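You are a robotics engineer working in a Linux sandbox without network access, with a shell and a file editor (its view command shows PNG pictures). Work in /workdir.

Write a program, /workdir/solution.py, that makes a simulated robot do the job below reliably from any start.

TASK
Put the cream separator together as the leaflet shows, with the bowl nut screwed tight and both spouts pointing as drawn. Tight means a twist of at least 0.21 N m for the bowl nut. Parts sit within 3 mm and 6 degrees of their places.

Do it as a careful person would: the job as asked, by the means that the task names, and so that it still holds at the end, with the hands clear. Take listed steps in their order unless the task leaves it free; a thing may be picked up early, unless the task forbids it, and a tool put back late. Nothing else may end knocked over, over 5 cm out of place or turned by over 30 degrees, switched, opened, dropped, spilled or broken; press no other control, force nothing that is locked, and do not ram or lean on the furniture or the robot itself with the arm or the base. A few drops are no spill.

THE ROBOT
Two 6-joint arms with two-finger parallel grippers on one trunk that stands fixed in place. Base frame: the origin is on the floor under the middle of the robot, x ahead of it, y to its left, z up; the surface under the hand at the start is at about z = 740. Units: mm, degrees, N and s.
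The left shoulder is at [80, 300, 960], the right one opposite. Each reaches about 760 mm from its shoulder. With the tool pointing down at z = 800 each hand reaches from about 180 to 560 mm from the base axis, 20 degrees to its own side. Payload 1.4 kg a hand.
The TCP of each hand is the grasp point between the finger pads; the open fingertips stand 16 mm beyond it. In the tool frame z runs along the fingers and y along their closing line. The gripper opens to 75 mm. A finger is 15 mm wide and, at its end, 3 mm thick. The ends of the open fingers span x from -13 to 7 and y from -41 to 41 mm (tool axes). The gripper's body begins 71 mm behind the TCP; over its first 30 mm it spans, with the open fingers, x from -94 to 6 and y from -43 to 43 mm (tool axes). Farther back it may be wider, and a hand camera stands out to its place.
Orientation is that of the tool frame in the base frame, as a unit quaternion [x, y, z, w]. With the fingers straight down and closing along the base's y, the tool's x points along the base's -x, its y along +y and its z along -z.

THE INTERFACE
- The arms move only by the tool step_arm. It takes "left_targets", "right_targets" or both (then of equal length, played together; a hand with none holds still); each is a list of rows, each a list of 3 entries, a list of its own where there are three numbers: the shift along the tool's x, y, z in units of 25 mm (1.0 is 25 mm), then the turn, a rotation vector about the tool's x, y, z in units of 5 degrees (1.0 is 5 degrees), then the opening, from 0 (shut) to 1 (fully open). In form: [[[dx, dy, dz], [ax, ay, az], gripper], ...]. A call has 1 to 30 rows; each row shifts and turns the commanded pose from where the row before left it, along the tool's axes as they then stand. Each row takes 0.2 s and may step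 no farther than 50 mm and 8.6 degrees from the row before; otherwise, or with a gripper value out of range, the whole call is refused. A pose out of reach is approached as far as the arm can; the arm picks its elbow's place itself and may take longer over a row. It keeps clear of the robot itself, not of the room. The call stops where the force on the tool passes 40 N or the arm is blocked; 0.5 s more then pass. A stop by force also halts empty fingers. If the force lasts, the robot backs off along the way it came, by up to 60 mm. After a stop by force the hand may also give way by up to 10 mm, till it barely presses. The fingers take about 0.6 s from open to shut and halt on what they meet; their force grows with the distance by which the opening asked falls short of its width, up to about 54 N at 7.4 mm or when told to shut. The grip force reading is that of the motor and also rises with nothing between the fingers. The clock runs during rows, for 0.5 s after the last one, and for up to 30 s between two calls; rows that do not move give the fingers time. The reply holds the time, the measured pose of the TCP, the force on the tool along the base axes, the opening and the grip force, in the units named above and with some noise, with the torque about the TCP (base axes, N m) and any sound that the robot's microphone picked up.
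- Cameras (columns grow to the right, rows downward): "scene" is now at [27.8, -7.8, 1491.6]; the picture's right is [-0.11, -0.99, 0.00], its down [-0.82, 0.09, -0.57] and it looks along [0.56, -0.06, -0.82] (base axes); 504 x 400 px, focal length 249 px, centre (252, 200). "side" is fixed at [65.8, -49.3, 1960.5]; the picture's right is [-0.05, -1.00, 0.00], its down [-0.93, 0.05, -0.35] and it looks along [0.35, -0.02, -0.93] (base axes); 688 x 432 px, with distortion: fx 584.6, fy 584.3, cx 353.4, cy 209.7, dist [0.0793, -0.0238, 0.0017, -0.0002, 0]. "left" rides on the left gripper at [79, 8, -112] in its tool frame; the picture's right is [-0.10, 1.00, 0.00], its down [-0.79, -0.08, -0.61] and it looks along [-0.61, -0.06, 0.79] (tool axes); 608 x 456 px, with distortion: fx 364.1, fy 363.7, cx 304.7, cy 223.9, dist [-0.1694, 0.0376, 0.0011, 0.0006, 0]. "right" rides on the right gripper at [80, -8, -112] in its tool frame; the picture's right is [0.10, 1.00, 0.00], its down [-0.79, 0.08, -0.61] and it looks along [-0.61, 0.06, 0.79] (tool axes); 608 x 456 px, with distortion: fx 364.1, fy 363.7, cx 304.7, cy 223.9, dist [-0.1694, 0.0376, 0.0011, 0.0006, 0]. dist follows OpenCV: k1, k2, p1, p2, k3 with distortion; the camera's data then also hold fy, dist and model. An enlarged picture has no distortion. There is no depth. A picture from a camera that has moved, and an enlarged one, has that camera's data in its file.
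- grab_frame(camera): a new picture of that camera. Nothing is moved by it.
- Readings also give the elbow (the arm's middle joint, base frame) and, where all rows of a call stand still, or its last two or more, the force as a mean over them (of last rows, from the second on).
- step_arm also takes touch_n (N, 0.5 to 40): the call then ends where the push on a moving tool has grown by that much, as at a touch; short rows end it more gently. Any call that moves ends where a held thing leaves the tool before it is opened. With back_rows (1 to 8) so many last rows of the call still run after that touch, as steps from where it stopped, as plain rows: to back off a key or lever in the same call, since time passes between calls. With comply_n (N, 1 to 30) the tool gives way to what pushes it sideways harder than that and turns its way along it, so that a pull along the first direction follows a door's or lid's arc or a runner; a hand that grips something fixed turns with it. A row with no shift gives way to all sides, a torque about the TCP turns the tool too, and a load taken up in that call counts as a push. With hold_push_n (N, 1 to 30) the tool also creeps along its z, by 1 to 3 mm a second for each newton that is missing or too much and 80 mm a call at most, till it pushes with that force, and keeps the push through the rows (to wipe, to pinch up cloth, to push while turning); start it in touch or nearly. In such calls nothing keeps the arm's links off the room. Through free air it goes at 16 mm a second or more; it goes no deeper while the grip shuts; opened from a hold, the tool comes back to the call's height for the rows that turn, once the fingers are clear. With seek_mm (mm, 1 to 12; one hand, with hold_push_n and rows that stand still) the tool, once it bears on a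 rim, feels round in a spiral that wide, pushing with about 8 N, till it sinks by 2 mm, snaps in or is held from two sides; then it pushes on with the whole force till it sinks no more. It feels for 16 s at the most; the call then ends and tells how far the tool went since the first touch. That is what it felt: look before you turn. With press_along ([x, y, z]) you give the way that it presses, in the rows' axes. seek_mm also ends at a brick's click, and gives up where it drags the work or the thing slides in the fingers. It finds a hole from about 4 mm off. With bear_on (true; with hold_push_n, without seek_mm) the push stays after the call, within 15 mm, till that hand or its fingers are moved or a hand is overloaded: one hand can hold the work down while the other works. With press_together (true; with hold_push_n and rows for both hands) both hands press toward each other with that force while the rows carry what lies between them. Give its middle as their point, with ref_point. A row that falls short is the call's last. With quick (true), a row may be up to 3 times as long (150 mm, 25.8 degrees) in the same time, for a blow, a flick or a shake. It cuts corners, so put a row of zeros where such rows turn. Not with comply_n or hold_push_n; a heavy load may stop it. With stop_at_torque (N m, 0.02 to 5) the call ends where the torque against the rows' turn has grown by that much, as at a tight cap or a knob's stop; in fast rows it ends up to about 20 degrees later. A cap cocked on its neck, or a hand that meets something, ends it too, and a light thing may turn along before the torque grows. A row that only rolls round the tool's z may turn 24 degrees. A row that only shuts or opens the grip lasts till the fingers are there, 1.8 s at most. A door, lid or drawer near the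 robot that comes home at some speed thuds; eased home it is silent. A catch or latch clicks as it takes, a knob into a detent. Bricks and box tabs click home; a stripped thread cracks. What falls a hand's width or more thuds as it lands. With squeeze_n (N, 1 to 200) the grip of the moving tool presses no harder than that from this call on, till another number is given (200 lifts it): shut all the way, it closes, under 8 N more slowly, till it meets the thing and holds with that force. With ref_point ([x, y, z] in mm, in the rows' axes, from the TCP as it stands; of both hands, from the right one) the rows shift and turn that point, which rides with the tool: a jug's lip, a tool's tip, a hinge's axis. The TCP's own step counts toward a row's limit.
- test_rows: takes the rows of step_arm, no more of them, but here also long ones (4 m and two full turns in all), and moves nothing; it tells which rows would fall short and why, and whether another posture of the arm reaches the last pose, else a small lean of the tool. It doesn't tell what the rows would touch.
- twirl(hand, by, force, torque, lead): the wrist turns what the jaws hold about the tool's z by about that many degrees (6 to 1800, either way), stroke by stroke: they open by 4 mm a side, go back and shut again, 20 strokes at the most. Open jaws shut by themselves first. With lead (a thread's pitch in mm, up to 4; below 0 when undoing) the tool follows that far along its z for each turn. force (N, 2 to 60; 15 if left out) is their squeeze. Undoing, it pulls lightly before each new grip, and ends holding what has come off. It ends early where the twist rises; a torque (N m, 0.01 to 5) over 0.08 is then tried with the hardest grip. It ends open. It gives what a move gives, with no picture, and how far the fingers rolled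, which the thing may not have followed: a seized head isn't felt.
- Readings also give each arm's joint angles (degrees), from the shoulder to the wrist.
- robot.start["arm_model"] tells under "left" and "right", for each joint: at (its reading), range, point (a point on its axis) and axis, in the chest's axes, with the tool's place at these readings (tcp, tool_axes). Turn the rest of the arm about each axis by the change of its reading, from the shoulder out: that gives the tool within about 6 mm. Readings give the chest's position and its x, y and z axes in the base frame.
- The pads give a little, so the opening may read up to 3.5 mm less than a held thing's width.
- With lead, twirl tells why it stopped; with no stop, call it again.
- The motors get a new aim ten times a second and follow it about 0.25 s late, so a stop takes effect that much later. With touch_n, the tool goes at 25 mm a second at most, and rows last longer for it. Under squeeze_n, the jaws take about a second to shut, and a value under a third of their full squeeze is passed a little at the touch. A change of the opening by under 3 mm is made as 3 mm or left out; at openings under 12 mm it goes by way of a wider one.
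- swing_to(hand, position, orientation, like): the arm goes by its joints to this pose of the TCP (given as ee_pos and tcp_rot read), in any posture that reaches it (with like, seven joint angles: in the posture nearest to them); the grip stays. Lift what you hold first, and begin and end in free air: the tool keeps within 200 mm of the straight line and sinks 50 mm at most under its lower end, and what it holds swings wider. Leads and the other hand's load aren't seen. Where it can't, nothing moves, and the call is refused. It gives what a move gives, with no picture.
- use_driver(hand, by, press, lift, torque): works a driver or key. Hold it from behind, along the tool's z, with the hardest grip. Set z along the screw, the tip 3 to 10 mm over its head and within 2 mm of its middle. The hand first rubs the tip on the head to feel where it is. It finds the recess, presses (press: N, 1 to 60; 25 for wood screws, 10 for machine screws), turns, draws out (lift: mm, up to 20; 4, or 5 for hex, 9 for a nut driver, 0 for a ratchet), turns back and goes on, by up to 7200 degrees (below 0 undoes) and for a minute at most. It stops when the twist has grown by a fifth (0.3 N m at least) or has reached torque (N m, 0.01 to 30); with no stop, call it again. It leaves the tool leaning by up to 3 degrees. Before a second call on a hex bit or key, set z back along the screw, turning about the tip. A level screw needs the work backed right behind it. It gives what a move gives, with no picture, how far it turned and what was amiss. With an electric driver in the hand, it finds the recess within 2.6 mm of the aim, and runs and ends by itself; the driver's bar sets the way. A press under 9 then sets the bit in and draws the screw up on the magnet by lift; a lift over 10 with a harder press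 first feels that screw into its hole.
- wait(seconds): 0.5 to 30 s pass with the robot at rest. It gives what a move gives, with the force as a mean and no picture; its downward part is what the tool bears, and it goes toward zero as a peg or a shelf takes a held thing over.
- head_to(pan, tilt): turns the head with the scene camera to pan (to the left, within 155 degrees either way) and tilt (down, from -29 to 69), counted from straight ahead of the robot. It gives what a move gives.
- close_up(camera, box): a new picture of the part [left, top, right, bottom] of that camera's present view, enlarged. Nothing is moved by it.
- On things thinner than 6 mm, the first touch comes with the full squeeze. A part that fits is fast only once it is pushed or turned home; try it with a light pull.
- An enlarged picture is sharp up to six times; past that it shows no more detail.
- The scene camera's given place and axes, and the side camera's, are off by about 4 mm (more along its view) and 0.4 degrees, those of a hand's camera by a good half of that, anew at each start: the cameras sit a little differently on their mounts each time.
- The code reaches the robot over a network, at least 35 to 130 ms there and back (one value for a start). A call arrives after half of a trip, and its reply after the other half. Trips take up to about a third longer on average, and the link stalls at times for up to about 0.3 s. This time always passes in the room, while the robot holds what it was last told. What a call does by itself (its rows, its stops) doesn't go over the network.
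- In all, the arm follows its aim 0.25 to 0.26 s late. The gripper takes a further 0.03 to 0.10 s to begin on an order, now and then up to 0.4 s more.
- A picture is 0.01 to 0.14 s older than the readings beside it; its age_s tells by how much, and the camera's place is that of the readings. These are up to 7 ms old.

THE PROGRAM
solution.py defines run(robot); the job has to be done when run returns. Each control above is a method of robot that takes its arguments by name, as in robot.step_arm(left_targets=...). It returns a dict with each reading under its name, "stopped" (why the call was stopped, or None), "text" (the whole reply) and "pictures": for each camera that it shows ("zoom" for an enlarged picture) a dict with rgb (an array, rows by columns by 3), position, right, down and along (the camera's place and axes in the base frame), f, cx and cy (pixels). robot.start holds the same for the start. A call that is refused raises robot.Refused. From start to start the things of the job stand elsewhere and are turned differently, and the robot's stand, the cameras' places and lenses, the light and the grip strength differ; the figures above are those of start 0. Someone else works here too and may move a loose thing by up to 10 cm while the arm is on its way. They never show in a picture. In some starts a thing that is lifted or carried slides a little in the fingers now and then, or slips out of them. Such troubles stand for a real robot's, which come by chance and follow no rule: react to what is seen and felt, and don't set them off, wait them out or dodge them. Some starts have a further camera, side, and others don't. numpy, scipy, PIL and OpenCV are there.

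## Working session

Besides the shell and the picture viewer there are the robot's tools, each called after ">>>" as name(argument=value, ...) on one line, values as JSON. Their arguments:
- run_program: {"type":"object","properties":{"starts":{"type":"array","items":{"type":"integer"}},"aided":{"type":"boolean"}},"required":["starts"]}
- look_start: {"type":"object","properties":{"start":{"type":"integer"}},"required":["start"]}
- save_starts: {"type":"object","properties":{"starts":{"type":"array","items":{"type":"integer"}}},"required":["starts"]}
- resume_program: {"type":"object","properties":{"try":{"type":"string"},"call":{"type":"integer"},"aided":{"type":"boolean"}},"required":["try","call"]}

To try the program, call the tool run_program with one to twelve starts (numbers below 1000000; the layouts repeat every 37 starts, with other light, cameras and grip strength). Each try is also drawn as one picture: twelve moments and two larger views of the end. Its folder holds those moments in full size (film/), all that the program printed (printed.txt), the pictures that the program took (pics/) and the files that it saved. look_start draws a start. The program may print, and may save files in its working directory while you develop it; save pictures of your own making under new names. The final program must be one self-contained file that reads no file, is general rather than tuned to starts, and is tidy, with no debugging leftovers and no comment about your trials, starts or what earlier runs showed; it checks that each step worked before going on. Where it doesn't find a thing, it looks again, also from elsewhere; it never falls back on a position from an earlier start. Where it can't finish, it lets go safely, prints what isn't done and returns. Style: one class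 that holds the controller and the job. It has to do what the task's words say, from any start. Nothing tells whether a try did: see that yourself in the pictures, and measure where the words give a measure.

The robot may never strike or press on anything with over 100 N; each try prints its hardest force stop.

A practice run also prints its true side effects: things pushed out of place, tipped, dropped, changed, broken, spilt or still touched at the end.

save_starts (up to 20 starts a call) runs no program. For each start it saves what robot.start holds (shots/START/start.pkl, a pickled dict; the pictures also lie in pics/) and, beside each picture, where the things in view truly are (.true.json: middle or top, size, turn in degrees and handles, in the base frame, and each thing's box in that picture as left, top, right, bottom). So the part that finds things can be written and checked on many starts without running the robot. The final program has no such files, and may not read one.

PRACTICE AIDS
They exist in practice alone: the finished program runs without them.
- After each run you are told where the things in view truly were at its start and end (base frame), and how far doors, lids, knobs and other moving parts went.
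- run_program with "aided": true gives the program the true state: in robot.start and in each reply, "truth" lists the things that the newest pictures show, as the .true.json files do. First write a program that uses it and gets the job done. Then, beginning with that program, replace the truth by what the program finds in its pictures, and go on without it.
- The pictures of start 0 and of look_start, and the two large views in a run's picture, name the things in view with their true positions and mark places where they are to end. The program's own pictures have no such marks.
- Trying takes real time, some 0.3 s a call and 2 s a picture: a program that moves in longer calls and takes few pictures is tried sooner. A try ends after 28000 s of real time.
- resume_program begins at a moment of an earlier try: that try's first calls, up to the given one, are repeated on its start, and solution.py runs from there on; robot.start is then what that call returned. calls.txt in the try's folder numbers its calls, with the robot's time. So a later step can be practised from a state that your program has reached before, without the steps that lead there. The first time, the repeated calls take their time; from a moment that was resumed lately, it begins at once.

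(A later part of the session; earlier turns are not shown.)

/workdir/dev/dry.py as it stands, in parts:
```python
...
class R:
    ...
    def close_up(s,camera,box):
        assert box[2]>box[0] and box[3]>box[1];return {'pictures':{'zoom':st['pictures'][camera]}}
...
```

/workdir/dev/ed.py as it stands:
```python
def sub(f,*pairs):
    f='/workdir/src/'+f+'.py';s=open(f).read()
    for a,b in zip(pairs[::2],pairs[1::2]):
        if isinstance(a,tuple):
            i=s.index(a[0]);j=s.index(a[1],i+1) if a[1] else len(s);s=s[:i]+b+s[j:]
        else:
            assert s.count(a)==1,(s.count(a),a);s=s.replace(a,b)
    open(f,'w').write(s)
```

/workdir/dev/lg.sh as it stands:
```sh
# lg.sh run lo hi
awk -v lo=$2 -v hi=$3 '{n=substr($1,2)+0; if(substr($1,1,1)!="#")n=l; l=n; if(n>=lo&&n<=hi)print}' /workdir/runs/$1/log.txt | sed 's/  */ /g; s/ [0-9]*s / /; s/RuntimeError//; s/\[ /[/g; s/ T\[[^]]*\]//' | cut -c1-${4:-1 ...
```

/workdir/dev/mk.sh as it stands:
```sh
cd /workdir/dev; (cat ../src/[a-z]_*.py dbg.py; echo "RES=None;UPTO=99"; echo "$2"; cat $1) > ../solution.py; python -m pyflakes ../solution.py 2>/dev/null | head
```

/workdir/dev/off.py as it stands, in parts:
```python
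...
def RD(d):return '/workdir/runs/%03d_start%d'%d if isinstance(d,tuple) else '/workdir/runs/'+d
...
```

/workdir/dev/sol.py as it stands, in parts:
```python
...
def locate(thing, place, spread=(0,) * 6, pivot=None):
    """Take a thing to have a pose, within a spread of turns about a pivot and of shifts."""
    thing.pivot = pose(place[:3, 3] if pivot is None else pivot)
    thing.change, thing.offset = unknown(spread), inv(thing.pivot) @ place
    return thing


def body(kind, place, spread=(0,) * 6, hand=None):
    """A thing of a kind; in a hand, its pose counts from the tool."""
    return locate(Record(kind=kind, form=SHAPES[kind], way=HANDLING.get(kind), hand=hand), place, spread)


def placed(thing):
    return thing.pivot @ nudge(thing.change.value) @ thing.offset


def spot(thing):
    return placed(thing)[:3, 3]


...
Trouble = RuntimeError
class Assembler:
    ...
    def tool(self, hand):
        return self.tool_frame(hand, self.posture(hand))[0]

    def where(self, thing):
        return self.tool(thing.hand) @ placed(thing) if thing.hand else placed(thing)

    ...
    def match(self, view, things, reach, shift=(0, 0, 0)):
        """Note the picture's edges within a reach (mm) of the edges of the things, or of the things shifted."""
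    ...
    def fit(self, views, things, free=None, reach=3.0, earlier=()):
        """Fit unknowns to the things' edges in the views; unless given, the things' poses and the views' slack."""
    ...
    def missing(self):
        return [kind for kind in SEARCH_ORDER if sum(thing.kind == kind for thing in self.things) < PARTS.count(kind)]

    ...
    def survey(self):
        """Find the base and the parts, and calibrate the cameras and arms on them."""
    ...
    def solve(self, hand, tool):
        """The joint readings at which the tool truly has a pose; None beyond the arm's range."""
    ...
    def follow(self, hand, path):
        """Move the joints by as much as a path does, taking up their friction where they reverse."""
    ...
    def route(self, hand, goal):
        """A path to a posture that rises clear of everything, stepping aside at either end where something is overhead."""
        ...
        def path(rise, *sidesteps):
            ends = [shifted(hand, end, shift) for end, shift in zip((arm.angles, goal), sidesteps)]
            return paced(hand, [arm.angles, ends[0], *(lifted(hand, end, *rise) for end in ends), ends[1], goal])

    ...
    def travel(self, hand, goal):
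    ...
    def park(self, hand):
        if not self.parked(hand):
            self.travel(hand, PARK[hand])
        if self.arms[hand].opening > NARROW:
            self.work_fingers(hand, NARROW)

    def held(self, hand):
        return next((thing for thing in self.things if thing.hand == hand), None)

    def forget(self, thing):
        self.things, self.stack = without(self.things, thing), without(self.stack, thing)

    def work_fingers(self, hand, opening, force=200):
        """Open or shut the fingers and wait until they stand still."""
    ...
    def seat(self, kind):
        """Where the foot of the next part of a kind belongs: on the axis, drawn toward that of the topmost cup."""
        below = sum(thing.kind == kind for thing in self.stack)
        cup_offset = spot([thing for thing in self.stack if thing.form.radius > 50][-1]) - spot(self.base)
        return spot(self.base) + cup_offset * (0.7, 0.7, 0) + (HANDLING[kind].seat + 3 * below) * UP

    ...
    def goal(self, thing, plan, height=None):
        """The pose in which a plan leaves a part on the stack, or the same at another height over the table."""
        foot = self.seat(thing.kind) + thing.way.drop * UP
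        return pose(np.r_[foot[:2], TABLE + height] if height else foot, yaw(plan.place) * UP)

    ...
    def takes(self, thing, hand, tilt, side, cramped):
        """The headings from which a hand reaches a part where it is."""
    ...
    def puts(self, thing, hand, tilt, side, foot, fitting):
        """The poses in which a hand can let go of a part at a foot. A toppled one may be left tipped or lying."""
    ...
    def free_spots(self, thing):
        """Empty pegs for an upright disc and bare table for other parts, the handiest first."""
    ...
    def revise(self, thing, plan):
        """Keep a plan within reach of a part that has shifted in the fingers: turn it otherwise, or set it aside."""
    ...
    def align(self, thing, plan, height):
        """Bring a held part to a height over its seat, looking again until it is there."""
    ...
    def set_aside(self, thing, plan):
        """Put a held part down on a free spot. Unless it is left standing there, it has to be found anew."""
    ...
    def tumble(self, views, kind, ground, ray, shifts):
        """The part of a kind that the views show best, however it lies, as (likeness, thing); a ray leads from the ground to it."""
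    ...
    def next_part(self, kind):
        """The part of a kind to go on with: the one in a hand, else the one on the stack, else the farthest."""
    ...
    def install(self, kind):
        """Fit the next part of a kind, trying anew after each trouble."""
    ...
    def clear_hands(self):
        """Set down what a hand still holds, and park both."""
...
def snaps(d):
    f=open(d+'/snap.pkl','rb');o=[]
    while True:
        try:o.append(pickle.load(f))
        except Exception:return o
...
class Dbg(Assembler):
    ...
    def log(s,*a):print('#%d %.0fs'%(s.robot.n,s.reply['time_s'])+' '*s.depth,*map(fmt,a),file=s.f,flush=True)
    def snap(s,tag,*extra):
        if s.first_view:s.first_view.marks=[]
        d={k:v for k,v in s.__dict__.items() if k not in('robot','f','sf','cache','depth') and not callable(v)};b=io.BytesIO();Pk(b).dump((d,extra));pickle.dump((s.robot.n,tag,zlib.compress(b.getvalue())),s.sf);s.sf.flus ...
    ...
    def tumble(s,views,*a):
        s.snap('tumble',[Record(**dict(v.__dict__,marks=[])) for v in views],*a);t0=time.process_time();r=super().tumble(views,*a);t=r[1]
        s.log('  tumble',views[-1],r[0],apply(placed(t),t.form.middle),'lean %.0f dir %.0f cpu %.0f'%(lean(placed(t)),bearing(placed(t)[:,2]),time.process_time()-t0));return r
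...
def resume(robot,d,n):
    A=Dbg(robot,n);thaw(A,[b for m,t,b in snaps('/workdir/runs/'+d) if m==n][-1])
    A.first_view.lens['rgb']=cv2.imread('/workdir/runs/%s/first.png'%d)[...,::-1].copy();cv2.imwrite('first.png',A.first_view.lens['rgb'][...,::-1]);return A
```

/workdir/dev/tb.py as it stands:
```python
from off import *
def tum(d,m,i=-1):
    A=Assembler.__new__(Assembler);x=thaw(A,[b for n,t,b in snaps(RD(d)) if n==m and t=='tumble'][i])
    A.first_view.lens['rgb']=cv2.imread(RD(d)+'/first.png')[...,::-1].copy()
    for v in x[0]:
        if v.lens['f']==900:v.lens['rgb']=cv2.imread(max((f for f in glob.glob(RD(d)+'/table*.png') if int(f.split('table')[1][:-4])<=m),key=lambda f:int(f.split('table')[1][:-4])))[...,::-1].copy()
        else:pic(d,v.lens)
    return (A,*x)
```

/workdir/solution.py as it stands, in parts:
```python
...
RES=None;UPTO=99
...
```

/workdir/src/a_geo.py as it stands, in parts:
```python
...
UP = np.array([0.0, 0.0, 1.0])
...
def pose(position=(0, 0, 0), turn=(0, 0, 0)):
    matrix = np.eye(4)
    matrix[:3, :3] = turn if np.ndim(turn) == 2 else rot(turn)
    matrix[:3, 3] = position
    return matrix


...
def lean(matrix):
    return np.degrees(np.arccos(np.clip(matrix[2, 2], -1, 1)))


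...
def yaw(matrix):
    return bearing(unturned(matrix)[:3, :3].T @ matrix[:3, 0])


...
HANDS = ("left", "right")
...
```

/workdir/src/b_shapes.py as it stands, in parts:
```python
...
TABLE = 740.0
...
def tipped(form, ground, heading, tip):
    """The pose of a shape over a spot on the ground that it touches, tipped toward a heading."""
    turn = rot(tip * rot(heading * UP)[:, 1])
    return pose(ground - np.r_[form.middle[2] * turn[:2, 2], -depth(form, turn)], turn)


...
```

```bash
cd /workdir/dev; python - <<'E'
from ed import sub
sub('j_job','''            self.fit(views, [thing], reach=1.5 * step)
''','''            for view in views:
                view.slack.value = np.zeros(6)
            self.fit(views, [thing], reach=1.5 * step)
''')
E
cat > r4.py <<'E'
class Done(Exception):pass
NM={'bottom':'bowl bottom','ring':'rubber ring','cone':'distributor cone','disc':'cone disc','neck':'necked disc','hood':'bowl hood','milk':'milk spout','cream':'cream spout','chamber':'float chamber','float':'float','nut':'bowl nut','plug':'tank stopper','tank':'milk tank'}
class Sab(Dbg):
    cut=None
    def rows(s,h,path):
        r=super().rows(h,path)
        if s.cut is not None:
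            for x in r[s.cut:]:x[2]=s.wide
        return r
    def truth(s,k):
        T={}
        for b in([60,60,252,330],[252,60,480,200],[252,200,480,330]):
            for t in s.robot.close_up(camera='scene',box=b).get('truth') or []:
                if t['name']==NM[k] and not(k=='disc' and t['centre'][2]==768 and t['tilt']<3):T[str(t['centre'])]=t
        return ' '.join('%s tilt %s'%(np.array(t['centre']).astype(int),t['tilt']) for t in T.values())
    def search(s,k):
        for h in HANDS:s.park(h)
        s.log('TRUTH',s.truth(k));return super().search(k)
    def put_on(s,t,plan):
        h=t.hand
        if not s.dropped:
            s.dropped=True;path=s.route(h,s.solve(h,s.goal(t,plan,t.way.stops[0]+10)@inv(placed(t))))
            k=min(int(s.rng.integers(3,7)),len(path)-4);s.cut=k;s.wide=min(1,(t.way.opening+6)/75);s.forget(t)
            try:s.follow(h,path[:k+3])
            except Trouble:pass
            s.cut=None;s.log('SABOTAGE',t,k,s.tool(h));s.work_fingers(h,s.wide*75);s.snap('dropped',t.kind);raise Trouble('dropped')
        if FULL:return super().put_on(t,plan)
        s.travel(h,s.solve(h,s.goal(t,plan,t.way.stops[0]+10)@inv(placed(t))));s.align(t,plan,t.way.stops[0]);s.log('RECOVERED',t)
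        p=Record(place=pose(s.home[:3,3],yaw(s.where(t))*UP),fitting=False)
        try:s.revise(t,p);s.set_aside(t,p)
        except Trouble:s.forget(t);s.work_fingers(h,70)
        raise Done()
def run(robot):
    A=Sab(robot,RES[1] if RES else 0);kinds=list(KINDS)
    if RES:
        A.__dict__.update(resume(robot,*RES).__dict__)
    else:A.survey();A.rng=np.random.default_rng(int(spot(A.base)[0]*100))
    for i,k in enumerate(kinds):
        A.robot.limit=A.robot.n+(LIM if 'LIM' in globals() else 220)
        try:
            if not(RES and i==0):
                A.dropped=FULL and k=='disc' and i not in(3,6);A.tried=[];A.home=placed(A.next_part(k))
            A.install(k)
        except Done:pass
        except Exception:
            A.log('FAILED',k,traceback.format_exc()[-600:])
            if FULL:break
            A.robot.limit=1e9
            for h in HANDS:
                if A.held(h):A.forget(A.held(h));A.work_fingers(h,70)
            if k=='disc' and k in A.missing():A.things.append(body('disc',pose((-900,0,0))))
    A.robot.limit=1e9;A.clear_hands();A.snap('end')
E
sh mk.sh r4.py "FULL=False;KINDS='nut ring plug float cone neck hood bottom disc disc chamber cream milk tank'.split()"; cd ..; python -c "import solution"; cp -r src src_035; cd dev; timeout 550 python feas.py | tail -12
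```

```text
Traceback (most recent call last):
  File "/workdir/dev/feas.py", line 10, in <module>
    for s in eval(sys.argv[1]):
                  ~~~~~~~~^^^
IndexError: list index out of range
```

>>> run_program(starts=[51,52,53,54,55,56,57,58], aided=true)

```text
start 51: the program ran to its end; ended at 2972 s after 1326 calls; force stops 0; side effects: sep hood on the floor; picture: runs/035_start51/film.png
truly, at the start (base frame, mm): bowl bottom middle [609.0, -213.0, 780.0], turned 137.0 degrees; rubber ring middle [504.0, -339.0, 751.0], turned -70.0 degrees; distributor cone middle [535.0, -546.0, 759.0], turned 34.0 degrees; cone disc middle [327.0, -237.0, 768.0], turned -90.0 degrees; cone disc middle [327.0, -319.0, 768.0], turned -90.0 degrees; cone disc middle [327.0, -401.0, 768.0], turned -90.0 degrees; cone disc middle [327.0, -483.0, 768.0], turned -90.0 degrees; cone disc middle [409.0, -237.0, 768.0], turned -90.0 degrees; cone disc middle [409.0, -319.0, 768.0], turned -90.0 degrees; cone disc middle [409.0, -483.0, 768.0], turned -90.0 degrees; necked disc middle [409.0, -401.0, 773.0], turned -90.0 degrees; bowl hood middle [628.0, -341.0, 769.0], turned -80.0 degrees; milk spout middle [619.0, 124.0, 769.0], turned 22.0 degrees; cream spout middle [341.0, 301.0, 757.0], turned 158.0 degrees; float chamber middle [328.0, 89.0, 761.0], turned -115.0 degrees; float middle [266.0, -92.0, 753.0], turned -46.0 degrees
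truly, at the end (base frame, mm): bowl bottom middle [603.0, -219.0, 780.0], turned 157.0 degrees; rubber ring middle [471.0, -319.0, 747.0], turned 50.0 degrees; distributor cone middle [535.0, -545.0, 759.0], turned 72.0 degrees; cone disc middle [327.0, -237.0, 768.0], turned -90.0 degrees; cone disc middle [327.0, -319.0, 768.0], turned -90.0 degrees; cone disc middle [327.0, -401.0, 768.0], turned -90.0 degrees; cone disc middle [327.0, -483.0, 768.0], turned -90.0 degrees; cone disc middle [409.0, -237.0, 768.0], turned -90.0 degrees; cone disc middle [409.0, -319.0, 768.0], turned -90.0 degrees; cone disc middle [409.0, -483.0, 768.0], turned 62.0 degrees; necked disc middle [408.0, -401.0, 773.0], turned -58.0 degrees; bowl hood middle [-1701.0, -720.0, 52.0], turned -113.0 degrees; milk spout middle [596.0, 129.0, 769.0], turned 74.0 degrees; cream spout middle [361.0, 256.0, 757.0], turned -101.0 degrees; float chamber middle [328.0, 91.0, 761.0], turned -157.0 degrees; float middle [267.0, -90.0, 753.0], turned -86.0 degrees

start 52: the program ran to its end; ended at 2930 s after 1396 calls; force stops 0; side effects: none; picture: runs/035_start52/film.png
truly, at the start (base frame, mm): bowl bottom middle [510.0, -60.0, 780.0], turned 155.0 degrees; rubber ring middle [513.0, -162.0, 751.0], turned -75.0 degrees; distributor cone middle [617.0, -196.0, 759.0], turned -17.0 degrees; cone disc middle [325.0, -92.0, 768.0], turned -90.0 degrees; cone disc middle [325.0, -174.0, 768.0], turned -90.0 degrees; cone disc middle [324.0, -256.0, 768.0], turned -90.0 degrees; cone disc middle [324.0, -338.0, 768.0], turned -90.0 degrees; cone disc middle [407.0, -92.0, 768.0], turned -90.0 degrees; cone disc middle [407.0, -174.0, 768.0], turned -90.0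 degrees; cone disc middle [406.0, -338.0, 768.0], turned -90.0 degrees; necked disc middle [406.0, -256.0, 773.0], turned -90.0 degrees; bowl hood middle [614.0, -89.0, 769.0], turned 173.0 degrees; milk spout middle [650.0, 190.0, 769.0], turned -135.0 degrees; cream spout middle [380.0, 452.0, 757.0], turned -108.0 degrees; float chamber middle [352.0, 254.0, 761.0], turned 38.0 degrees; float middle [334.0, 57.0, 753.0], turned 164.0 degrees
truly, at the end (base frame, mm): bowl bottom middle [509.0, -62.0, 780.0], turned 164.0 degrees; rubber ring middle [504.0, 73.0, 842.0], turned -83.0 degrees; distributor cone middle [669.0, -213.0, 759.0], turned -5.0 degrees; cone disc middle [324.0, -88.0, 768.0], turned -90.0 degrees; cone disc middle [324.0, -170.0, 768.0], turned -90.0 degrees; cone disc middle [324.0, -252.0, 768.0], turned -90.0 degrees; cone disc middle [324.0, -334.0, 768.0], turned -90.0 degrees; cone disc middle [407.0, -86.0, 770.0], turned -87.0 degrees; cone disc middle [502.0, 298.0, 745.0], turned -120.0 degrees; cone disc middle [406.0, -334.0, 768.0], turned -90.0 degrees; necked disc middle [405.0, -254.0, 773.0], turned -30.0 degrees; bowl hood middle [617.0, -91.0, 769.0], turned 65.0 degrees; milk spout middle [666.0, 247.0, 769.0], turned 109.0 degrees; cream spout middle [389.0, 449.0, 757.0], turned -90.0 degrees; float chamber middle [352.0, 254.0, 761.0], turned 30.0 degrees; float middle [333.0, 56.0, 753.0], turned 145.0 degrees

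start 53: the program ran to its end; ended at 2268 s after 1165 calls; force stops 0; side effects: sep disc2 on the floor; sep cream was dropped, not set down; sep hood was dropped, not set down; sep nut was dropped, not set down; sep tank was dropped, not set down; picture: runs/035_start53/film.png
truly, at the start (base frame, mm): bowl bottom middle [542.0, -503.0, 780.0], turned -82.0 degrees; rubber ring middle [551.0, -233.0, 751.0], turned -90.0 degrees; distributor cone middle [647.0, -335.0, 759.0], turned -179.0 degrees; cone disc middle [334.0, -298.0, 768.0], turned -86.0 degrees; cone disc middle [340.0, -380.0, 768.0], turned -86.0 degrees; cone disc middle [346.0, -462.0, 768.0], turned -86.0 degrees; cone disc middle [351.0, -544.0, 768.0], turned -86.0 degrees; cone disc middle [416.0, -293.0, 768.0], turned -86.0 degrees; cone disc middle [422.0, -374.0, 768.0], turned -86.0 degrees; cone disc middle [433.0, -538.0, 768.0], turned -86.0 degrees; necked disc middle [427.0, -456.0, 773.0], turned -86.0 degrees; bowl hood middle [652.0, -119.0, 769.0], turned 19.0 degrees; milk spout middle [639.0, 120.0, 769.0], turned 173.0 degrees; cream spout middle [395.0, 315.0, 757.0], turned 108.0 degrees; float chamber middle [299.0, 99.0, 761.0], turned -111.0 degrees; float middle [433.0, 49.0, 753.0], turned 143.0 degrees
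truly, at the end (base frame, mm): bowl bottom middle [541.0, -503.0, 780.0], turned -34.0 degrees; rubber ring middle [553.0, -234.0, 751.0], turned -5.0 degrees; distributor cone middle [648.0, -336.0, 759.0], turned -156.0 degrees; cone disc middle [334.0, -298.0, 768.0], turned -86.0 degrees; cone disc middle [138.0, -409.0, 5.0], turned 10.0 degrees; cone disc middle [383.0, -389.0, 764.0], turned -137.0 degrees; cone disc middle [351.0, -543.0, 768.0], turned -86.0 degrees; cone disc middle [416.0, -292.0, 768.0], turned -86.0 degrees; cone disc middle [433.0, -539.0, 768.0], turned -87.0 degrees; cone disc middle [433.0, -538.0, 771.0], turned -47.0 degrees; necked disc middle [426.0, -457.0, 773.0], turned 10.0 degrees; bowl hood middle [916.0, -61.0, 770.0], turned 95.0 degrees; milk spout middle [699.0, 127.0, 769.0], turned 87.0 degrees; cream spout middle [425.0, 298.0, 757.0], turned 28.0 degrees; float chamber middle [299.0, 99.0, 761.0], turned -150.0 degrees; float middle [449.0, 74.0, 753.0], turned 170.0 degrees

start 54: the program ran to its end; ended at 3047 s after 1388 calls; force stops 0; side effects: none; picture: runs/035_start54/film.png
truly, at the start (base frame, mm): bowl bottom middle [664.0, -142.0, 780.0], turned -64.0 degrees; rubber ring middle [434.0, -339.0, 751.0], turned -93.0 degrees; distributor cone middle [517.0, -351.0, 759.0], turned 122.0 degrees; cone disc middle [255.0, -224.0, 768.0], turned -88.0 degrees; cone disc middle [257.0, -306.0, 768.0], turned -88.0 degrees; cone disc middle [260.0, -388.0, 768.0], turned -88.0 degrees; cone disc middle [262.0, -470.0, 768.0], turned -88.0 degrees; cone disc middle [337.0, -222.0, 768.0], turned -88.0 degrees; cone disc middle [339.0, -304.0, 768.0], turned -88.0 degrees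; cone disc middle [344.0, -468.0, 768.0], turned -88.0 degrees; necked disc middle [342.0, -386.0, 773.0], turned -88.0 degrees; bowl hood middle [450.0, -233.0, 769.0], turned -133.0 degrees; milk spout middle [563.0, 116.0, 769.0], turned 4.0 degrees; cream spout middle [335.0, 398.0, 757.0], turned 3.0 degrees; float chamber middle [367.0, 107.0, 761.0], turned -152.0 degrees; float middle [574.0, 2.0, 753.0], turned -94.0 degrees
truly, at the end (base frame, mm): bowl bottom middle [665.0, -144.0, 780.0], turned -21.0 degrees; rubber ring middle [433.0, -339.0, 751.0], turned 158.0 degrees; distributor cone middle [518.0, -352.0, 759.0], turned -169.0 degrees; cone disc middle [254.0, -224.0, 768.0], turned -88.0 degrees; cone disc middle [257.0, -306.0, 768.0], turned -88.0 degrees; cone disc middle [259.0, -388.0, 768.0], turned -88.0 degrees; cone disc middle [261.0, -470.0, 768.0], turned -88.0 degrees; cone disc middle [336.0, -222.0, 768.0], turned -88.0 degrees; cone disc middle [339.0, -304.0, 768.0], turned -88.0 degrees; cone disc middle [343.0, -468.0, 768.0], turned -44.0 degrees; necked disc middle [342.0, -386.0, 773.0], turned -82.0 degrees; bowl hood middle [450.0, -233.0, 769.0], turned -144.0 degrees; milk spout middle [469.0, 158.0, 769.0], turned 144.0 degrees; cream spout middle [289.0, 365.0, 757.0], turned -109.0 degrees; float chamber middle [219.0, 71.0, 795.0], turned -18.0 degrees; float middle [571.0, 6.0, 753.0], turned -105.0 degrees

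start 55: the program ran to its end; ended at 3561 s after 1417 calls; force stops 0; side effects: sep bowl on the floor; sep skim was dropped, not set down; sep bowl was dropped, not set down; sep nut was dropped, not set down; sep cream was dropped, not set down; picture: runs/035_start55/film.png
truly, at the start (base frame, mm): bowl bottom middle [530.0, -168.0, 780.0], turned 171.0 degrees; rubber ring middle [513.0, -310.0, 751.0], turned -86.0 degrees; distributor cone middle [589.0, -414.0, 759.0], turned 97.0 degrees; cone disc middle [340.0, -230.0, 768.0], turned -88.0 degrees; cone disc middle [344.0, -312.0, 768.0], turned -88.0 degrees; cone disc middle [347.0, -394.0, 768.0], turned -88.0 degrees; cone disc middle [350.0, -476.0, 768.0], turned -88.0 degrees; cone disc middle [422.0, -227.0, 768.0], turned -88.0 degrees; cone disc middle [426.0, -309.0, 768.0], turned -88.0 degrees; cone disc middle [432.0, -473.0, 768.0], turned -88.0 degrees; necked disc middle [429.0, -391.0, 773.0], turned -88.0 degrees; bowl hood middle [619.0, -281.0, 769.0], turned -139.0 degrees; milk spout middle [701.0, 115.0, 769.0], turned 76.0 degrees; cream spout middle [385.0, 415.0, 757.0], turned 100.0 degrees; float chamber middle [353.0, 176.0, 761.0], turned -87.0 degrees; float middle [358.0, -75.0, 753.0], turned 63.0 degrees
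truly, at the end (base frame, mm): bowl bottom middle [-171.0, 228.0, 21.0], turned -66.0 degrees; rubber ring middle [515.0, -311.0, 751.0], turned -165.0 degrees; distributor cone middle [586.0, -412.0, 759.0], turned 28.0 degrees; cone disc middle [339.0, -231.0, 770.0], turned -85.0 degrees; cone disc middle [344.0, -312.0, 768.0], turned -88.0 degrees; cone disc middle [347.0, -394.0, 768.0], turned -88.0 degrees; cone disc middle [350.0, -476.0, 768.0], turned -88.0 degrees; cone disc middle [420.0, -227.0, 768.0], turned -88.0 degrees; cone disc middle [425.0, -309.0, 768.0], turned -88.0 degrees; cone disc middle [539.0, -427.0, 745.0], turned -80.0 degrees; necked disc middle [430.0, -391.0, 773.0], turned -108.0 degrees; bowl hood middle [493.0, -155.0, 770.0], turned -132.0 degrees; milk spout middle [634.0, 119.0, 783.0], turned 157.0 degrees; cream spout middle [395.0, 350.0, 757.0], turned -80.0 degrees; float chamber middle [354.0, 173.0, 761.0], turned -122.0 degrees; float middle [389.0, -40.0, 753.0], turned 73.0 degrees

start 56: the program ran to its end; ended at 3920 s after 1366 calls; force stops 1, the hardest at 50 N; side effects: sep bowl was dropped, not set down; sep cream was dropped, not set down; sep nut was dropped, not set down; sep chamber was dropped, not set down; picture: runs/035_start56/film.png
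truly, at the start (base frame, mm): bowl bottom middle [596.0, -472.0, 780.0], turned -66.0 degrees; rubber ring middle [521.0, -313.0, 751.0], turned -103.0 degrees; distributor cone middle [509.0, -402.0, 759.0], turned -93.0 degrees; cone disc middle [318.0, -232.0, 768.0], turned -83.0 degrees; cone disc middle [327.0, -313.0, 768.0], turned -83.0 degrees; cone disc middle [336.0, -395.0, 768.0], turned -83.0 degrees; cone disc middle [346.0, -476.0, 768.0], turned -83.0 degrees; cone disc middle [399.0, -222.0, 768.0], turned -83.0 degrees; cone disc middle [408.0, -304.0, 768.0], turned -83.0 degrees; cone disc middle [427.0, -467.0, 768.0], turned -83.0 degrees; necked disc middle [418.0, -385.0, 773.0], turned -83.0 degrees; bowl hood middle [616.0, -351.0, 769.0], turned 75.0 degrees; milk spout middle [673.0, 87.0, 769.0], turned 158.0 degrees; cream spout middle [353.0, 295.0, 757.0], turned -100.0 degrees; float chamber middle [397.0, 104.0, 761.0], turned 166.0 degrees; float middle [311.0, -59.0, 753.0], turned -41.0 degrees
truly, at the end (base frame, mm): bowl bottom middle [599.0, -475.0, 780.0], turned 54.0 degrees; rubber ring middle [540.0, -303.0, 751.0], turned -18.0 degrees; distributor cone middle [500.0, -71.0, 865.0], turned 142.0 degrees; cone disc middle [318.0, -232.0, 768.0], turned -83.0 degrees; cone disc middle [327.0, -313.0, 768.0], turned -83.0 degrees; cone disc middle [336.0, -395.0, 768.0], turned -83.0 degrees; cone disc middle [346.0, -476.0, 768.0], turned -83.0 degrees; cone disc middle [399.0, -222.0, 768.0], turned -83.0 degrees; cone disc middle [406.0, -304.0, 768.0], turned -87.0 degrees; cone disc middle [507.0, -407.0, 745.0], turned -38.0 degrees; necked disc middle [648.0, -12.0, 751.0], turned 160.0 degrees; bowl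 hood middle [615.0, -352.0, 769.0], turned -147.0 degrees; milk spout middle [708.0, 105.0, 769.0], turned 100.0 degrees; cream spout middle [361.0, 295.0, 757.0], turned -90.0 degrees; float chamber middle [395.0, 103.0, 761.0], turned -162.0 degrees; float middle [310.0, -61.0, 753.0], turned -90.0 degrees

start 57: the program ran to its end; ended at 2238 s after 1126 calls; force stops 0; side effects: none; picture: runs/035_start57/film.png
truly, at the start (base frame, mm): bowl bottom middle [570.0, -360.0, 780.0], turned 107.0 degrees; rubber ring middle [439.0, -351.0, 751.0], turned -100.0 degrees; distributor cone middle [488.0, -500.0, 759.0], turned -5.0 degrees; cone disc middle [262.0, -269.0, 768.0], turned -90.0 degrees; cone disc middle [261.0, -351.0, 768.0], turned -90.0 degrees; cone disc middle [261.0, -433.0, 768.0], turned -90.0 degrees; cone disc middle [261.0, -515.0, 768.0], turned -90.0 degrees; cone disc middle [344.0, -269.0, 768.0], turned -90.0 degrees; cone disc middle [343.0, -351.0, 768.0], turned -90.0 degrees; cone disc middle [343.0, -515.0, 768.0], turned -90.0 degrees; necked disc middle [343.0, -433.0, 773.0], turned -90.0 degrees; bowl hood middle [462.0, -215.0, 769.0], turned -117.0 degrees; milk spout middle [564.0, 104.0, 769.0], turned -2.0 degrees; cream spout middle [281.0, 353.0, 757.0], turned 88.0 degrees; float chamber middle [294.0, 91.0, 761.0], turned 45.0 degrees; float middle [310.0, -146.0, 753.0], turned 148.0 degrees
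truly, at the end (base frame, mm): bowl bottom middle [569.0, -362.0, 780.0], turned 159.0 degrees; rubber ring middle [437.0, -357.0, 751.0], turned 28.0 degrees; distributor cone middle [490.0, -502.0, 759.0], turned 41.0 degrees; cone disc middle [262.0, -269.0, 768.0], turned -90.0 degrees; cone disc middle [261.0, -351.0, 768.0], turned -90.0 degrees; cone disc middle [261.0, -433.0, 768.0], turned -90.0 degrees; cone disc middle [261.0, -515.0, 768.0], turned -90.0 degrees; cone disc middle [343.0, -271.0, 768.0], turned -151.0 degrees; cone disc middle [343.0, -351.0, 768.0], turned -90.0 degrees; cone disc middle [342.0, -515.0, 768.0], turned -90.0 degrees; necked disc middle [344.0, -433.0, 773.0], turned -68.0 degrees; bowl hood middle [463.0, -217.0, 769.0], turned -70.0 degrees; milk spout middle [532.0, 137.0, 769.0], turned 88.0 degrees; cream spout middle [245.0, 330.0, 757.0], turned 85.0 degrees; float chamber middle [293.0, 91.0, 761.0], turned 34.0 degrees; float middle [311.0, -146.0, 753.0], turned 118.0 degrees

start 58: the program ran to its end; ended at 3241 s after 1230 calls; force stops 0; side effects: none; picture: runs/035_start58/film.png
truly, at the start (base frame, mm): bowl bottom middle [452.0, -233.0, 780.0], turned -68.0 degrees; rubber ring middle [486.0, -347.0, 751.0], turned -110.0 degrees; distributor cone middle [472.0, -447.0, 759.0], turned -148.0 degrees; cone disc middle [275.0, -243.0, 768.0], turned -92.0 degrees; cone disc middle [273.0, -325.0, 768.0], turned -92.0 degrees; cone disc middle [270.0, -407.0, 768.0], turned -92.0 degrees; cone disc middle [267.0, -489.0, 768.0], turned -92.0 degrees; cone disc middle [357.0, -246.0, 768.0], turned -92.0 degrees; cone disc middle [355.0, -328.0, 768.0], turned -92.0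 degrees; cone disc middle [349.0, -492.0, 768.0], turned -92.0 degrees; necked disc middle [352.0, -410.0, 773.0], turned -92.0 degrees; bowl hood middle [579.0, -265.0, 769.0], turned 90.0 degrees; milk spout middle [591.0, 93.0, 769.0], turned 1.0 degrees; cream spout middle [290.0, 339.0, 757.0], turned -39.0 degrees; float chamber middle [390.0, 126.0, 761.0], turned 79.0 degrees; float middle [574.0, -169.0, 753.0], turned 49.0 degrees
truly, at the end (base frame, mm): bowl bottom middle [452.0, -233.0, 780.0], turned -74.0 degrees; rubber ring middle [488.0, -350.0, 751.0], turned -156.0 degrees; distributor cone middle [474.0, -448.0, 759.0], turned -45.0 degrees; cone disc middle [275.0, -243.0, 768.0], turned -92.0 degrees; cone disc middle [273.0, -325.0, 768.0], turned -92.0 degrees; cone disc middle [270.0, -407.0, 768.0], turned -92.0 degrees; cone disc middle [267.0, -489.0, 768.0], turned -92.0 degrees; cone disc middle [415.0, -183.0, 745.0], turned -83.0 degrees; cone disc middle [358.0, -247.0, 768.0], turned -76.0 degrees; cone disc middle [349.0, -492.0, 768.0], turned -92.0 degrees; necked disc middle [351.0, -408.0, 773.0], turned -41.0 degrees; bowl hood middle [580.0, -266.0, 769.0], turned 94.0 degrees; milk spout middle [569.0, 124.0, 769.0], turned 69.0 degrees; cream spout middle [257.0, 327.0, 757.0], turned -98.0 degrees; float chamber middle [389.0, 125.0, 761.0], turned 53.0 degrees; float middle [608.0, -90.0, 753.0], turned 80.0 degrees
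```

```bash
cd /workdir/dev; cat > sb.py <<'E'
import sys,re,glob,collections
R=collections.defaultdict(list)
for d in sorted(glob.glob('/workdir/runs/%s_start*'%sys.argv[1])):
    s=d.split('start')[1];cur=None
    for l in open(d+'/log.txt'):
        m=re.match(r'#(\d+) \d+s +(\S+) ?(.*)',l)
        if not m:continue
        n,w,r=m[1],m[2],re.sub(' +',' ',m[3])
        if w=='install':cur=dict(s=s,n=n,ev=[],res='?');R[r].append(cur)
        elif cur is None:continue
        elif w=='TRUTH':cur['ev'].append('S'+','.join('z%d/%s'%(int(z)-740,t) for z,t in re.findall(r' (-?\d+)\] tilt (\d+)',r)))
        elif w=='SABOTAGE':cur['ev']=cur['ev'][:-1]
        elif w in('RECOVERED','FAILED'):cur['res']=w[0];cur['end']=n;cur=None
        elif w in('grip','inspect','set_aside'):cur['ev'].append({'grip':'g','inspect':'i','set_aside':'a'}[w])
        elif w=='!!' and 'dropped' not in r:cur['ev'].append('!')
for k,L in R.items():
    print(k,sum(c['res']=='R' for c in L),'/',len(L),' | '.join(('%s:'%c['s'] if c['res']=='R' else '**%s#%s-%s:'%(c['s'],c['n'],c.get('end')))+re.sub(r'(.)\1{3,}',lambda m:m[1]+'*%d'%len(m[0]),''.join(c['ev'])) for c in L))
E
python sb.py 035
```

```text
nut 8 / 8 51:g!SiSig | 52:Sig | 53:Sig!g | 54:Sig | 55:Sig | 56:Sig | 57:Sig | 58:Sig
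ring 8 / 8 51:Sz7/170ig | 52:Sz8/11ig | 53:Sz11/0ig!Sz11/0ig | 54:Sz9/166ig | 55:Sz11/180ig | 56:g!Sz13/3ig | 57:Sz11/0ig | 58:Sz11/0ig
plug 5 / 8 51:SigaSi*7gaSig | 52:Siig!SiigaSig | 53:Sig | **54#215-436:SigaSigaSiigaSiigaS! | **55#193-414:SigaSigaSiiigaSi*5! | 56:SigaSiig | 57:Siig | **58#203-424:SiigaSi*7SiiiS!
float 8 / 8 51:Sz13/0ig | 52:Sz13/0ig | 53:Sz13/0ig | 54:Sz13/0ig | 55:Sz13/0ig | 56:Sz13/0ig | 57:g!Sz13/0iSz13/0ig | 58:Sz17/10ig
cone 8 / 8 51:Sz19/0ig | 52:Sz19/0igSz19/0ig | 53:Sz19/0ig | 54:Sz19/0ig | 55:Sz19/0igSz26/17ig | 56:Sz16/111igaSz19/0ig | 57:Sz19/0ig | 58:Sz24/11ig
neck 7 / 8 51:Sz35/34i*4g | 52:Sz14/164igaSz17/123igaSz11/0ig | 53:Sz33/0ig | 54:Sz20/6ig | 55:Sz35/33ig | **56#523-744:Sz16/149iga!Sz11/180i*16Sz11/180iiiSz11/180! | 57:Sz35/34ig!g | 58:Sz11/0ig
hood 7 / 8 51:Sz31/90igaSz31/90ig | 52:Sz30/120ig!gaSz29/0ig!Sz29/0ig | **53#545-623:Sz30/122iii!*16 | 54:Sz29/0ig | 55:Sz31/90igag | 56:Sz31/90ig | 57:Sz29/0ig | 58:Sz29/0ig
bottom 8 / 8 51:Sz40/0ig | 52:Sz40/0ig | 53:Sz40/0ig | 54:Sz40/0ig | 55:Sz40/0ig!Sz21/113igaSz40/0ig | 56:Sz40/0ig | 57:Sz40/0ig | 58:Sz40/0ig
disc 11 / 16 51:Sig | 51:Sig | **52#938-1075:g!Sz30/32,z5/180igaSigaSz30/32,z5/0i!*14 | **52#1075-1105:!*17 | 53:Sz-735/180,z25/144,z11/14ig | 53:Sz-735/180,z24/150,z11/14iig | 54:Sz5/0ig | 54:Sig | **55#906-970:Sz30/19,z5/0i!*16 | **55#970-1000:!*17 | 56:Sz11/13ig | **56#1002-1064:Sz5/0i!*16 | 57:Sz30/28ig!g!Sz31/35ig | 57:Sz11/14ig | 58:Sz30/16iig | 58:Sz5/0,z8/0ig
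chamber 7 / 8 51:Sz21/0ig | 52:Sz21/0ig | 53:Sz32/13ig | **54#926-1147:Sz56/90ig!Sz55/90iiig!Sz55/90i*9g!Sz55/90i*6g!Sz55/90iii! | 55:Sz21/0ig | 56:Sz21/0ig | 57:Sz22/1ig | 58:Sz21/0ig
cream 7 / 8 51:Sz17/0ig | 52:Sz17/0ig | 53:Sz17/0ig | 54:Sz17/0ig | 55:Sz17/0ig | 56:Sz17/0ig | **57#907-977:Sz17/0ii!*16 | 58:g!Sz17/0ig
milk 7 / 8 51:g!Sz29/0ig | 52:Sz29/0ig | 53:Sz29/0ig | 54:Sz29/0ig | **55#1157-1338:Sz43/90ig!g!g!Sz43/90ig!g!g!g!Sz43/90ig!g!Sz43/90i!*7 | 56:Sz29/0ig | 57:Sz29/0ig | 58:Sz29/0ig
tank 8 / 8 51:Sig | 52:Sig | 53:Sig | 54:Sig | 55:Sig | 56:Sig | 57:Sig | 58:Sig
```

```bash
cd /workdir/dev; cat >> tb.py <<'E'
def after(d,n):
    "state with the thing found by the last inspection before call n"
    m=max(m for m,t,b in snaps(RD(d)) if t=='tumble' and m<=n);A,V,kind,*x=tum(d,m);s,t=A.tumble(V,kind,*x)
    if lean(placed(t))<4:locate(t,pose(spot(t),yaw(placed(t))*UP))
    A.things.append(t);return A,t,V,s
E
sh lg.sh 035_start55 936 942 | tail -8; python - <<E
from tb import *
for d,n in (((35,55),970),((35,56),1064),((35,52),1075),((35,57),977)):
    A,t,V,s=after(d,n);print(d,t.kind,round(s,2),spot(t),lean(placed(t)),yaw(placed(t)),spot(A.base),A.free_spots(t)[:2])
    for h in HANDS:
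        print('  ',h,[(tl,len(list(A.takes(t,h,tl,int(t.way.wall>0),False))),len(list(A.puts(t,h,tl,int(t.way.wall>0),A.seat(t.kind),True)))) for tl in range(5,71 if t.way.wall else 46,5)])
E
```

```text
#938 tumble pic931 0.64 [524.6 -416.9 766.8] lean 93 dir -40 cpu 5
#938 tumble pic931 0.42 [503.9 -24.4 863.4] lean 126 dir 32 cpu 5
#938 tumble pic931 0.31 [514.2 -20.3 873.4] lean 95 dir 0 cpu 5
#938 inspect pic931 disc
#942 tumble pic943 0.65 [541.2 -431.4 742.1] lean 1 dir -72 cpu 12
#942 !! plan ('there is no way to grip it')
#942 plan disc -> EXC
#942 recover disc
(35, 55) disc 0.65 [ 541.22 -431.35  737.16] 0.0 -4.696795510885665 [502.91 -24.21 740.  ] [array([ 433.6 , -476.08,  763.  ])]
   left [(5, 0, 0), (10, 0, 0), (15, 0, 0), (20, 0, 0), (25, 0, 6), (30, 0, 10), (35, 0, 12), (40, 0, 13), (45, 0, 14)]
   right [(5, 0, 0), (10, 0, 0), (15, 0, 0), (20, 0, 0), (25, 0, 7), (30, 0, 11), (35, 0, 12), (40, 0, 13), (45, 0, 13)]
(35, 56) disc 0.63 [ 503.82 -404.17  737.32] 0.0 -3.4628646646389334 [495.27 -67.42 740.  ] [array([ 413.1 , -381.97,  763.  ]), array([ 422.39, -463.44,  763.  ])]
   left [(5, 0, 0), (10, 0, 0), (15, 0, 0), (20, 0, 0), (25, 0, 0), (30, 0, 0), (35, 0, 7), (40, 0, 9), (45, 0, 11)]
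   right [(5, 0, 0), (10, 0, 0), (15, 0, 0), (20, 0, 11), (25, 0, 13), (30, 0, 14), (35, 0, 14), (40, 0, 15), (45, 0, 15)]
(35, 52) disc 0.67 [499.93 291.19 736.78] 0.0 5.656672038741211 [496.05  72.48 740.  ] [array([402.5 , -98.67, 763.  ])]
   left [(5, 0, 0), (10, 0, 0), (15, 0, 11), (20, 0, 14), (25, 0, 15), (30, 0, 15), (35, 0, 16), (40, 0, 16), (45, 0, 16)]
   right [(5, 0, 0), (10, 0, 0), (15, 0, 0), (20, 0, 0), (25, 0, 0), (30, 0, 0), (35, 0, 3), (40, 0, 7), (45, 0, 9)]
(35, 57) cream 0.49 [251.7  291.38 770.98] 179.44117155512373 -76.98519995703657 [457.95 -76.91 740.  ] []
   left [(5, 0, 0), (10, 0, 0), (15, 0, 0), (20, 0, 0), (25, 0, 5), (30, 0, 8), (35, 0, 9), (40, 0, 11), (45, 0, 12), (50, 0, 13), (55, 0, 13), (60, 0, 13), (65, 0, 14), (70, 0, 14)]
   right [(5, 0, 0), (10, 0, 6), (15, 0, 10), (20, 0, 12), (25, 0, 13), (30, 0, 14), (35, 0, 14), (40, 0, 15), (45, 0, 15), (50, 0, 15), (55, 0, 15), (60, 0, 14), (65, 0, 14), (70, 0, 14)]
```

```bash
cd /workdir/dev; for a in "54 215 436" "55 193 414" "58 203 424" "51 130 420"; do set -- $a; echo "== $1"; sh lg.sh 035_start$1 $2 $3 | grep -E -A1 'inspect|grip plug|lower ->|RECOV' | grep -vE '^--|inspect|work_f|let_go|see |install' | sed 's/ pic[0-9]*//; s/ cpu.*//; s/\.[0-9]\([] ]\)/\1/g; s/tumble/T/; s/grip plug/G/; s/lower -> /L/' | tr '\n' '|' | cut -c1-1300; echo; done
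```

```text
== 54
#215 G r t40 s0 h-60 y90 c2.4|#249 T 0.50 [394 -329. 747] lean 90 dir 72|#249 G r t100 s0 h70 y49 c46 cr relay [572 -272 750. ] lean 90|#278 LTrue|#299 T 0.43 [549 -233 750] lean 91 dir 120|#299 G r t-95 s0 h-70 y11 c43 relay [572 -272 750. ] lean 90|#328 LTrue|#349 T 0.00 [525 -216 769] lean 43 dir -89|#353 T 0.43 [545 -236 751] lean 91 dir 119|#353 G r t100 s0 h120 y4 c43 relay [572 -272 750. ] lean 90|#372 LTrue|#393 T 0.12 [538 -219 756] lean 106 dir -47|#397 T 0.43 [548 -234 749] lean 92 dir 119|#397 G r t-95 s0 h-70 y12 c44 relay [572 -272 750. ] lean 90|#421 LTrue|

== 55
#193 G r t50 s0 h-30 y60 c2.7|#227 T 0.49 [549. -228 747] lean 90 dir 15|#227 G r t135 s0 h20 y2 c69 relay [440 120 750. ] lean 90|#259 LTrue|#280 T 0.47 [483 140 747] lean 90 dir 20|#280 G l t105 s0 h20 y75 c42 relay [450 211 750. ] lean 90|#299 LTrue|#320 T 0.21 [422 260 766] lean 117 dir 75|#324 T 0.21 [423 260 766] lean 117 dir 75|#328 T 0.42 [438 255 747] lean 92 dir 98|#328 G l t-90 s0 h-80 y-2 c41 relay [450 211 750. ] lean 90|#353 LTrue|#374 T 0.11 [422 205 775. ] lean 43 dir -132|#378 T 0.22 [416 259 765] lean 117 dir 75|#388 T 0.08 [276 557 760] lean 62 dir -70|#392 T 0.11 [353 583 753] lean 92 dir 1|#400 T 0.12 [270 548 762] lean 71 dir 14|

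== 58
#203 G r t40 s0 h-60 y90 c2.1|#240 T 0.15 [467 -287 764. ] lean 58 dir -167|#244 T 0.48 [452 -279 746] lean 90 dir -2|#244 G r t95 s0 h-25 y-90 c52 cr relay [616 -341 750. ] lean 90|#268 LTrue|#289 T 0.19 [543 -395 772] lean 44 dir 170|#293 T 0.18 [560 -373 772] lean 129 dir -88|#297 T 0.22 [592. -369 745] lean 91 dir -130|#317 T 0.07 [481 510 755] lean 87 dir -103|#333 T 0.17 [659 558 746. ] lean 88 dir -3|#337 T 0.08 [561 544 767] lean 62 dir -162|#345 T 0.13 [365 531. 782] lean 29 dir -84|#369 T 0.21 [544 -395 772] lean 44 dir 172|#389 T 0.08 [500 574 750] lean 91 dir 72|#393 T 0.07 [446 574 748] lean 90 dir 76|

== 51
#143 RECOVERED nut|#143 set_aside nut namespace(place=array([[1. , -0.1, 0. , 367],|#159 LTrue|#200 T 0.74 [511 -360 744] lean 10 dir -72|#220 RECOVERED ring|#220 set_aside ring namespace(place=array([[0.5, -0.8, 0. , 503],|#236 LFalse|#239 G r t45 s0 h20 y10 c2.1|#274 T 0.45 [476 -271 747] lean 91 dir 43|#274 G r t130 s0 h50 y38 c67 relay [438 123 750. ] lean 90|#303 LTrue|#324 T 0.20 [421 202 776] lean 32 dir -153|#328 T 0.21 [421 202 775] lean 32 dir -153|#332 T 0.11 [422. 133 779] lean 150 dir 28|#343 T 0.09 [303 535 747] lean 92 dir 178|#351 T 0.16 [423 178 764] lean 114 dir 70|#359 T 0.11 [259 90 785] lean 151 dir 25|#367 T 0.41 [439 172 747] lean 91 dir 91|#367 G l t-90 s0 h-90 y10 c39 relay [486 164. 750. ] lean 90|#389 LTrue|#410 T 0.42 [475 210 747] lean 92 dir 102|#410 G l t70 s0 h120 y-160 c17.5|
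```

```bash
cd /workdir/dev; NB=1 python - <<E
from tb import *
A,t,V,s=after((35,54),398);print(spot(A.base))
for b in ((400,-70),(450,-120),(450,-70),(450,30),(450,80),(500,-120),(500,-20),(500,80)):
    print(b,[[len(list(A.puts(t,h,tl,0,np.r_[b,TABLE+240],True))) for tl in range(45,96,5)] for h in HANDS])
for g,h in (((550,-250),'right'),((450,-250),'right'),((350,-250),'right')):
  print(g)
  for d in range(0,181,20):
    locate(t,tipped(t.form,np.r_[g,TABLE],d,90))
    print('  ',d,[tl for tl in range(30,96,5) if list(A.takes(t,h,tl,0,False))][:3],end='')
  print()
E
```

```text
[449.59 -73.86 740.  ]
(400, -70) [[8, 9, 11, 11, 12, 12, 13, 12, 11, 11, 11], [10, 10, 12, 12, 12, 12, 12, 11, 10, 10, 6]]
(450, -120) [[0, 4, 7, 9, 10, 11, 12, 12, 12, 12, 12], [10, 10, 12, 12, 12, 12, 12, 11, 11, 10, 8]]
(450, -70) [[5, 8, 9, 10, 11, 12, 12, 12, 12, 11, 12], [9, 11, 11, 11, 12, 13, 13, 12, 10, 10, 10]]
(450, 30) [[10, 10, 11, 12, 12, 12, 12, 12, 11, 10, 10], [7, 9, 10, 11, 11, 12, 13, 12, 12, 11, 11]]
(450, 80) [[9, 11, 11, 11, 12, 13, 13, 13, 11, 11, 11], [2, 6, 8, 10, 10, 12, 12, 12, 12, 11, 11]]
(500, -120) [[0, 0, 2, 6, 8, 10, 10, 12, 12, 12, 12], [9, 10, 11, 12, 12, 12, 12, 12, 11, 10, 10]]
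(500, -20) [[4, 7, 9, 10, 11, 12, 12, 12, 12, 12, 12], [6, 8, 10, 10, 11, 12, 12, 12, 12, 11, 11]]
(500, 80) [[8, 10, 11, 12, 12, 12, 12, 12, 11, 11, 11], [0, 0, 5, 7, 9, 11, 11, 12, 12, 12, 12]]
(550, -250)
   0 []   20 []   40 [90, 95]   60 [80, 85, 90]   80 [65, 70, 75]   100 [55, 60, 65]   120 [55, 60, 65]   140 []   160 []   180 []
(450, -250)
   0 [85, 90, 95]   20 [80, 85, 90]   40 [75, 80, 85]   60 [65, 70, 75]   80 [55, 60, 65]   100 [55, 60, 65]   120 [55, 60, 65]   140 [55, 60, 65]   160 []   180 []
(350, -250)
   0 [65, 70, 75]   20 [65, 70, 75]   40 [60, 65, 70]   60 [55, 60, 65]   80 [55, 60, 65]   100 [55, 60, 65]   120 [55, 60, 65]   140 [55, 60, 65]   160 []   180 []
```

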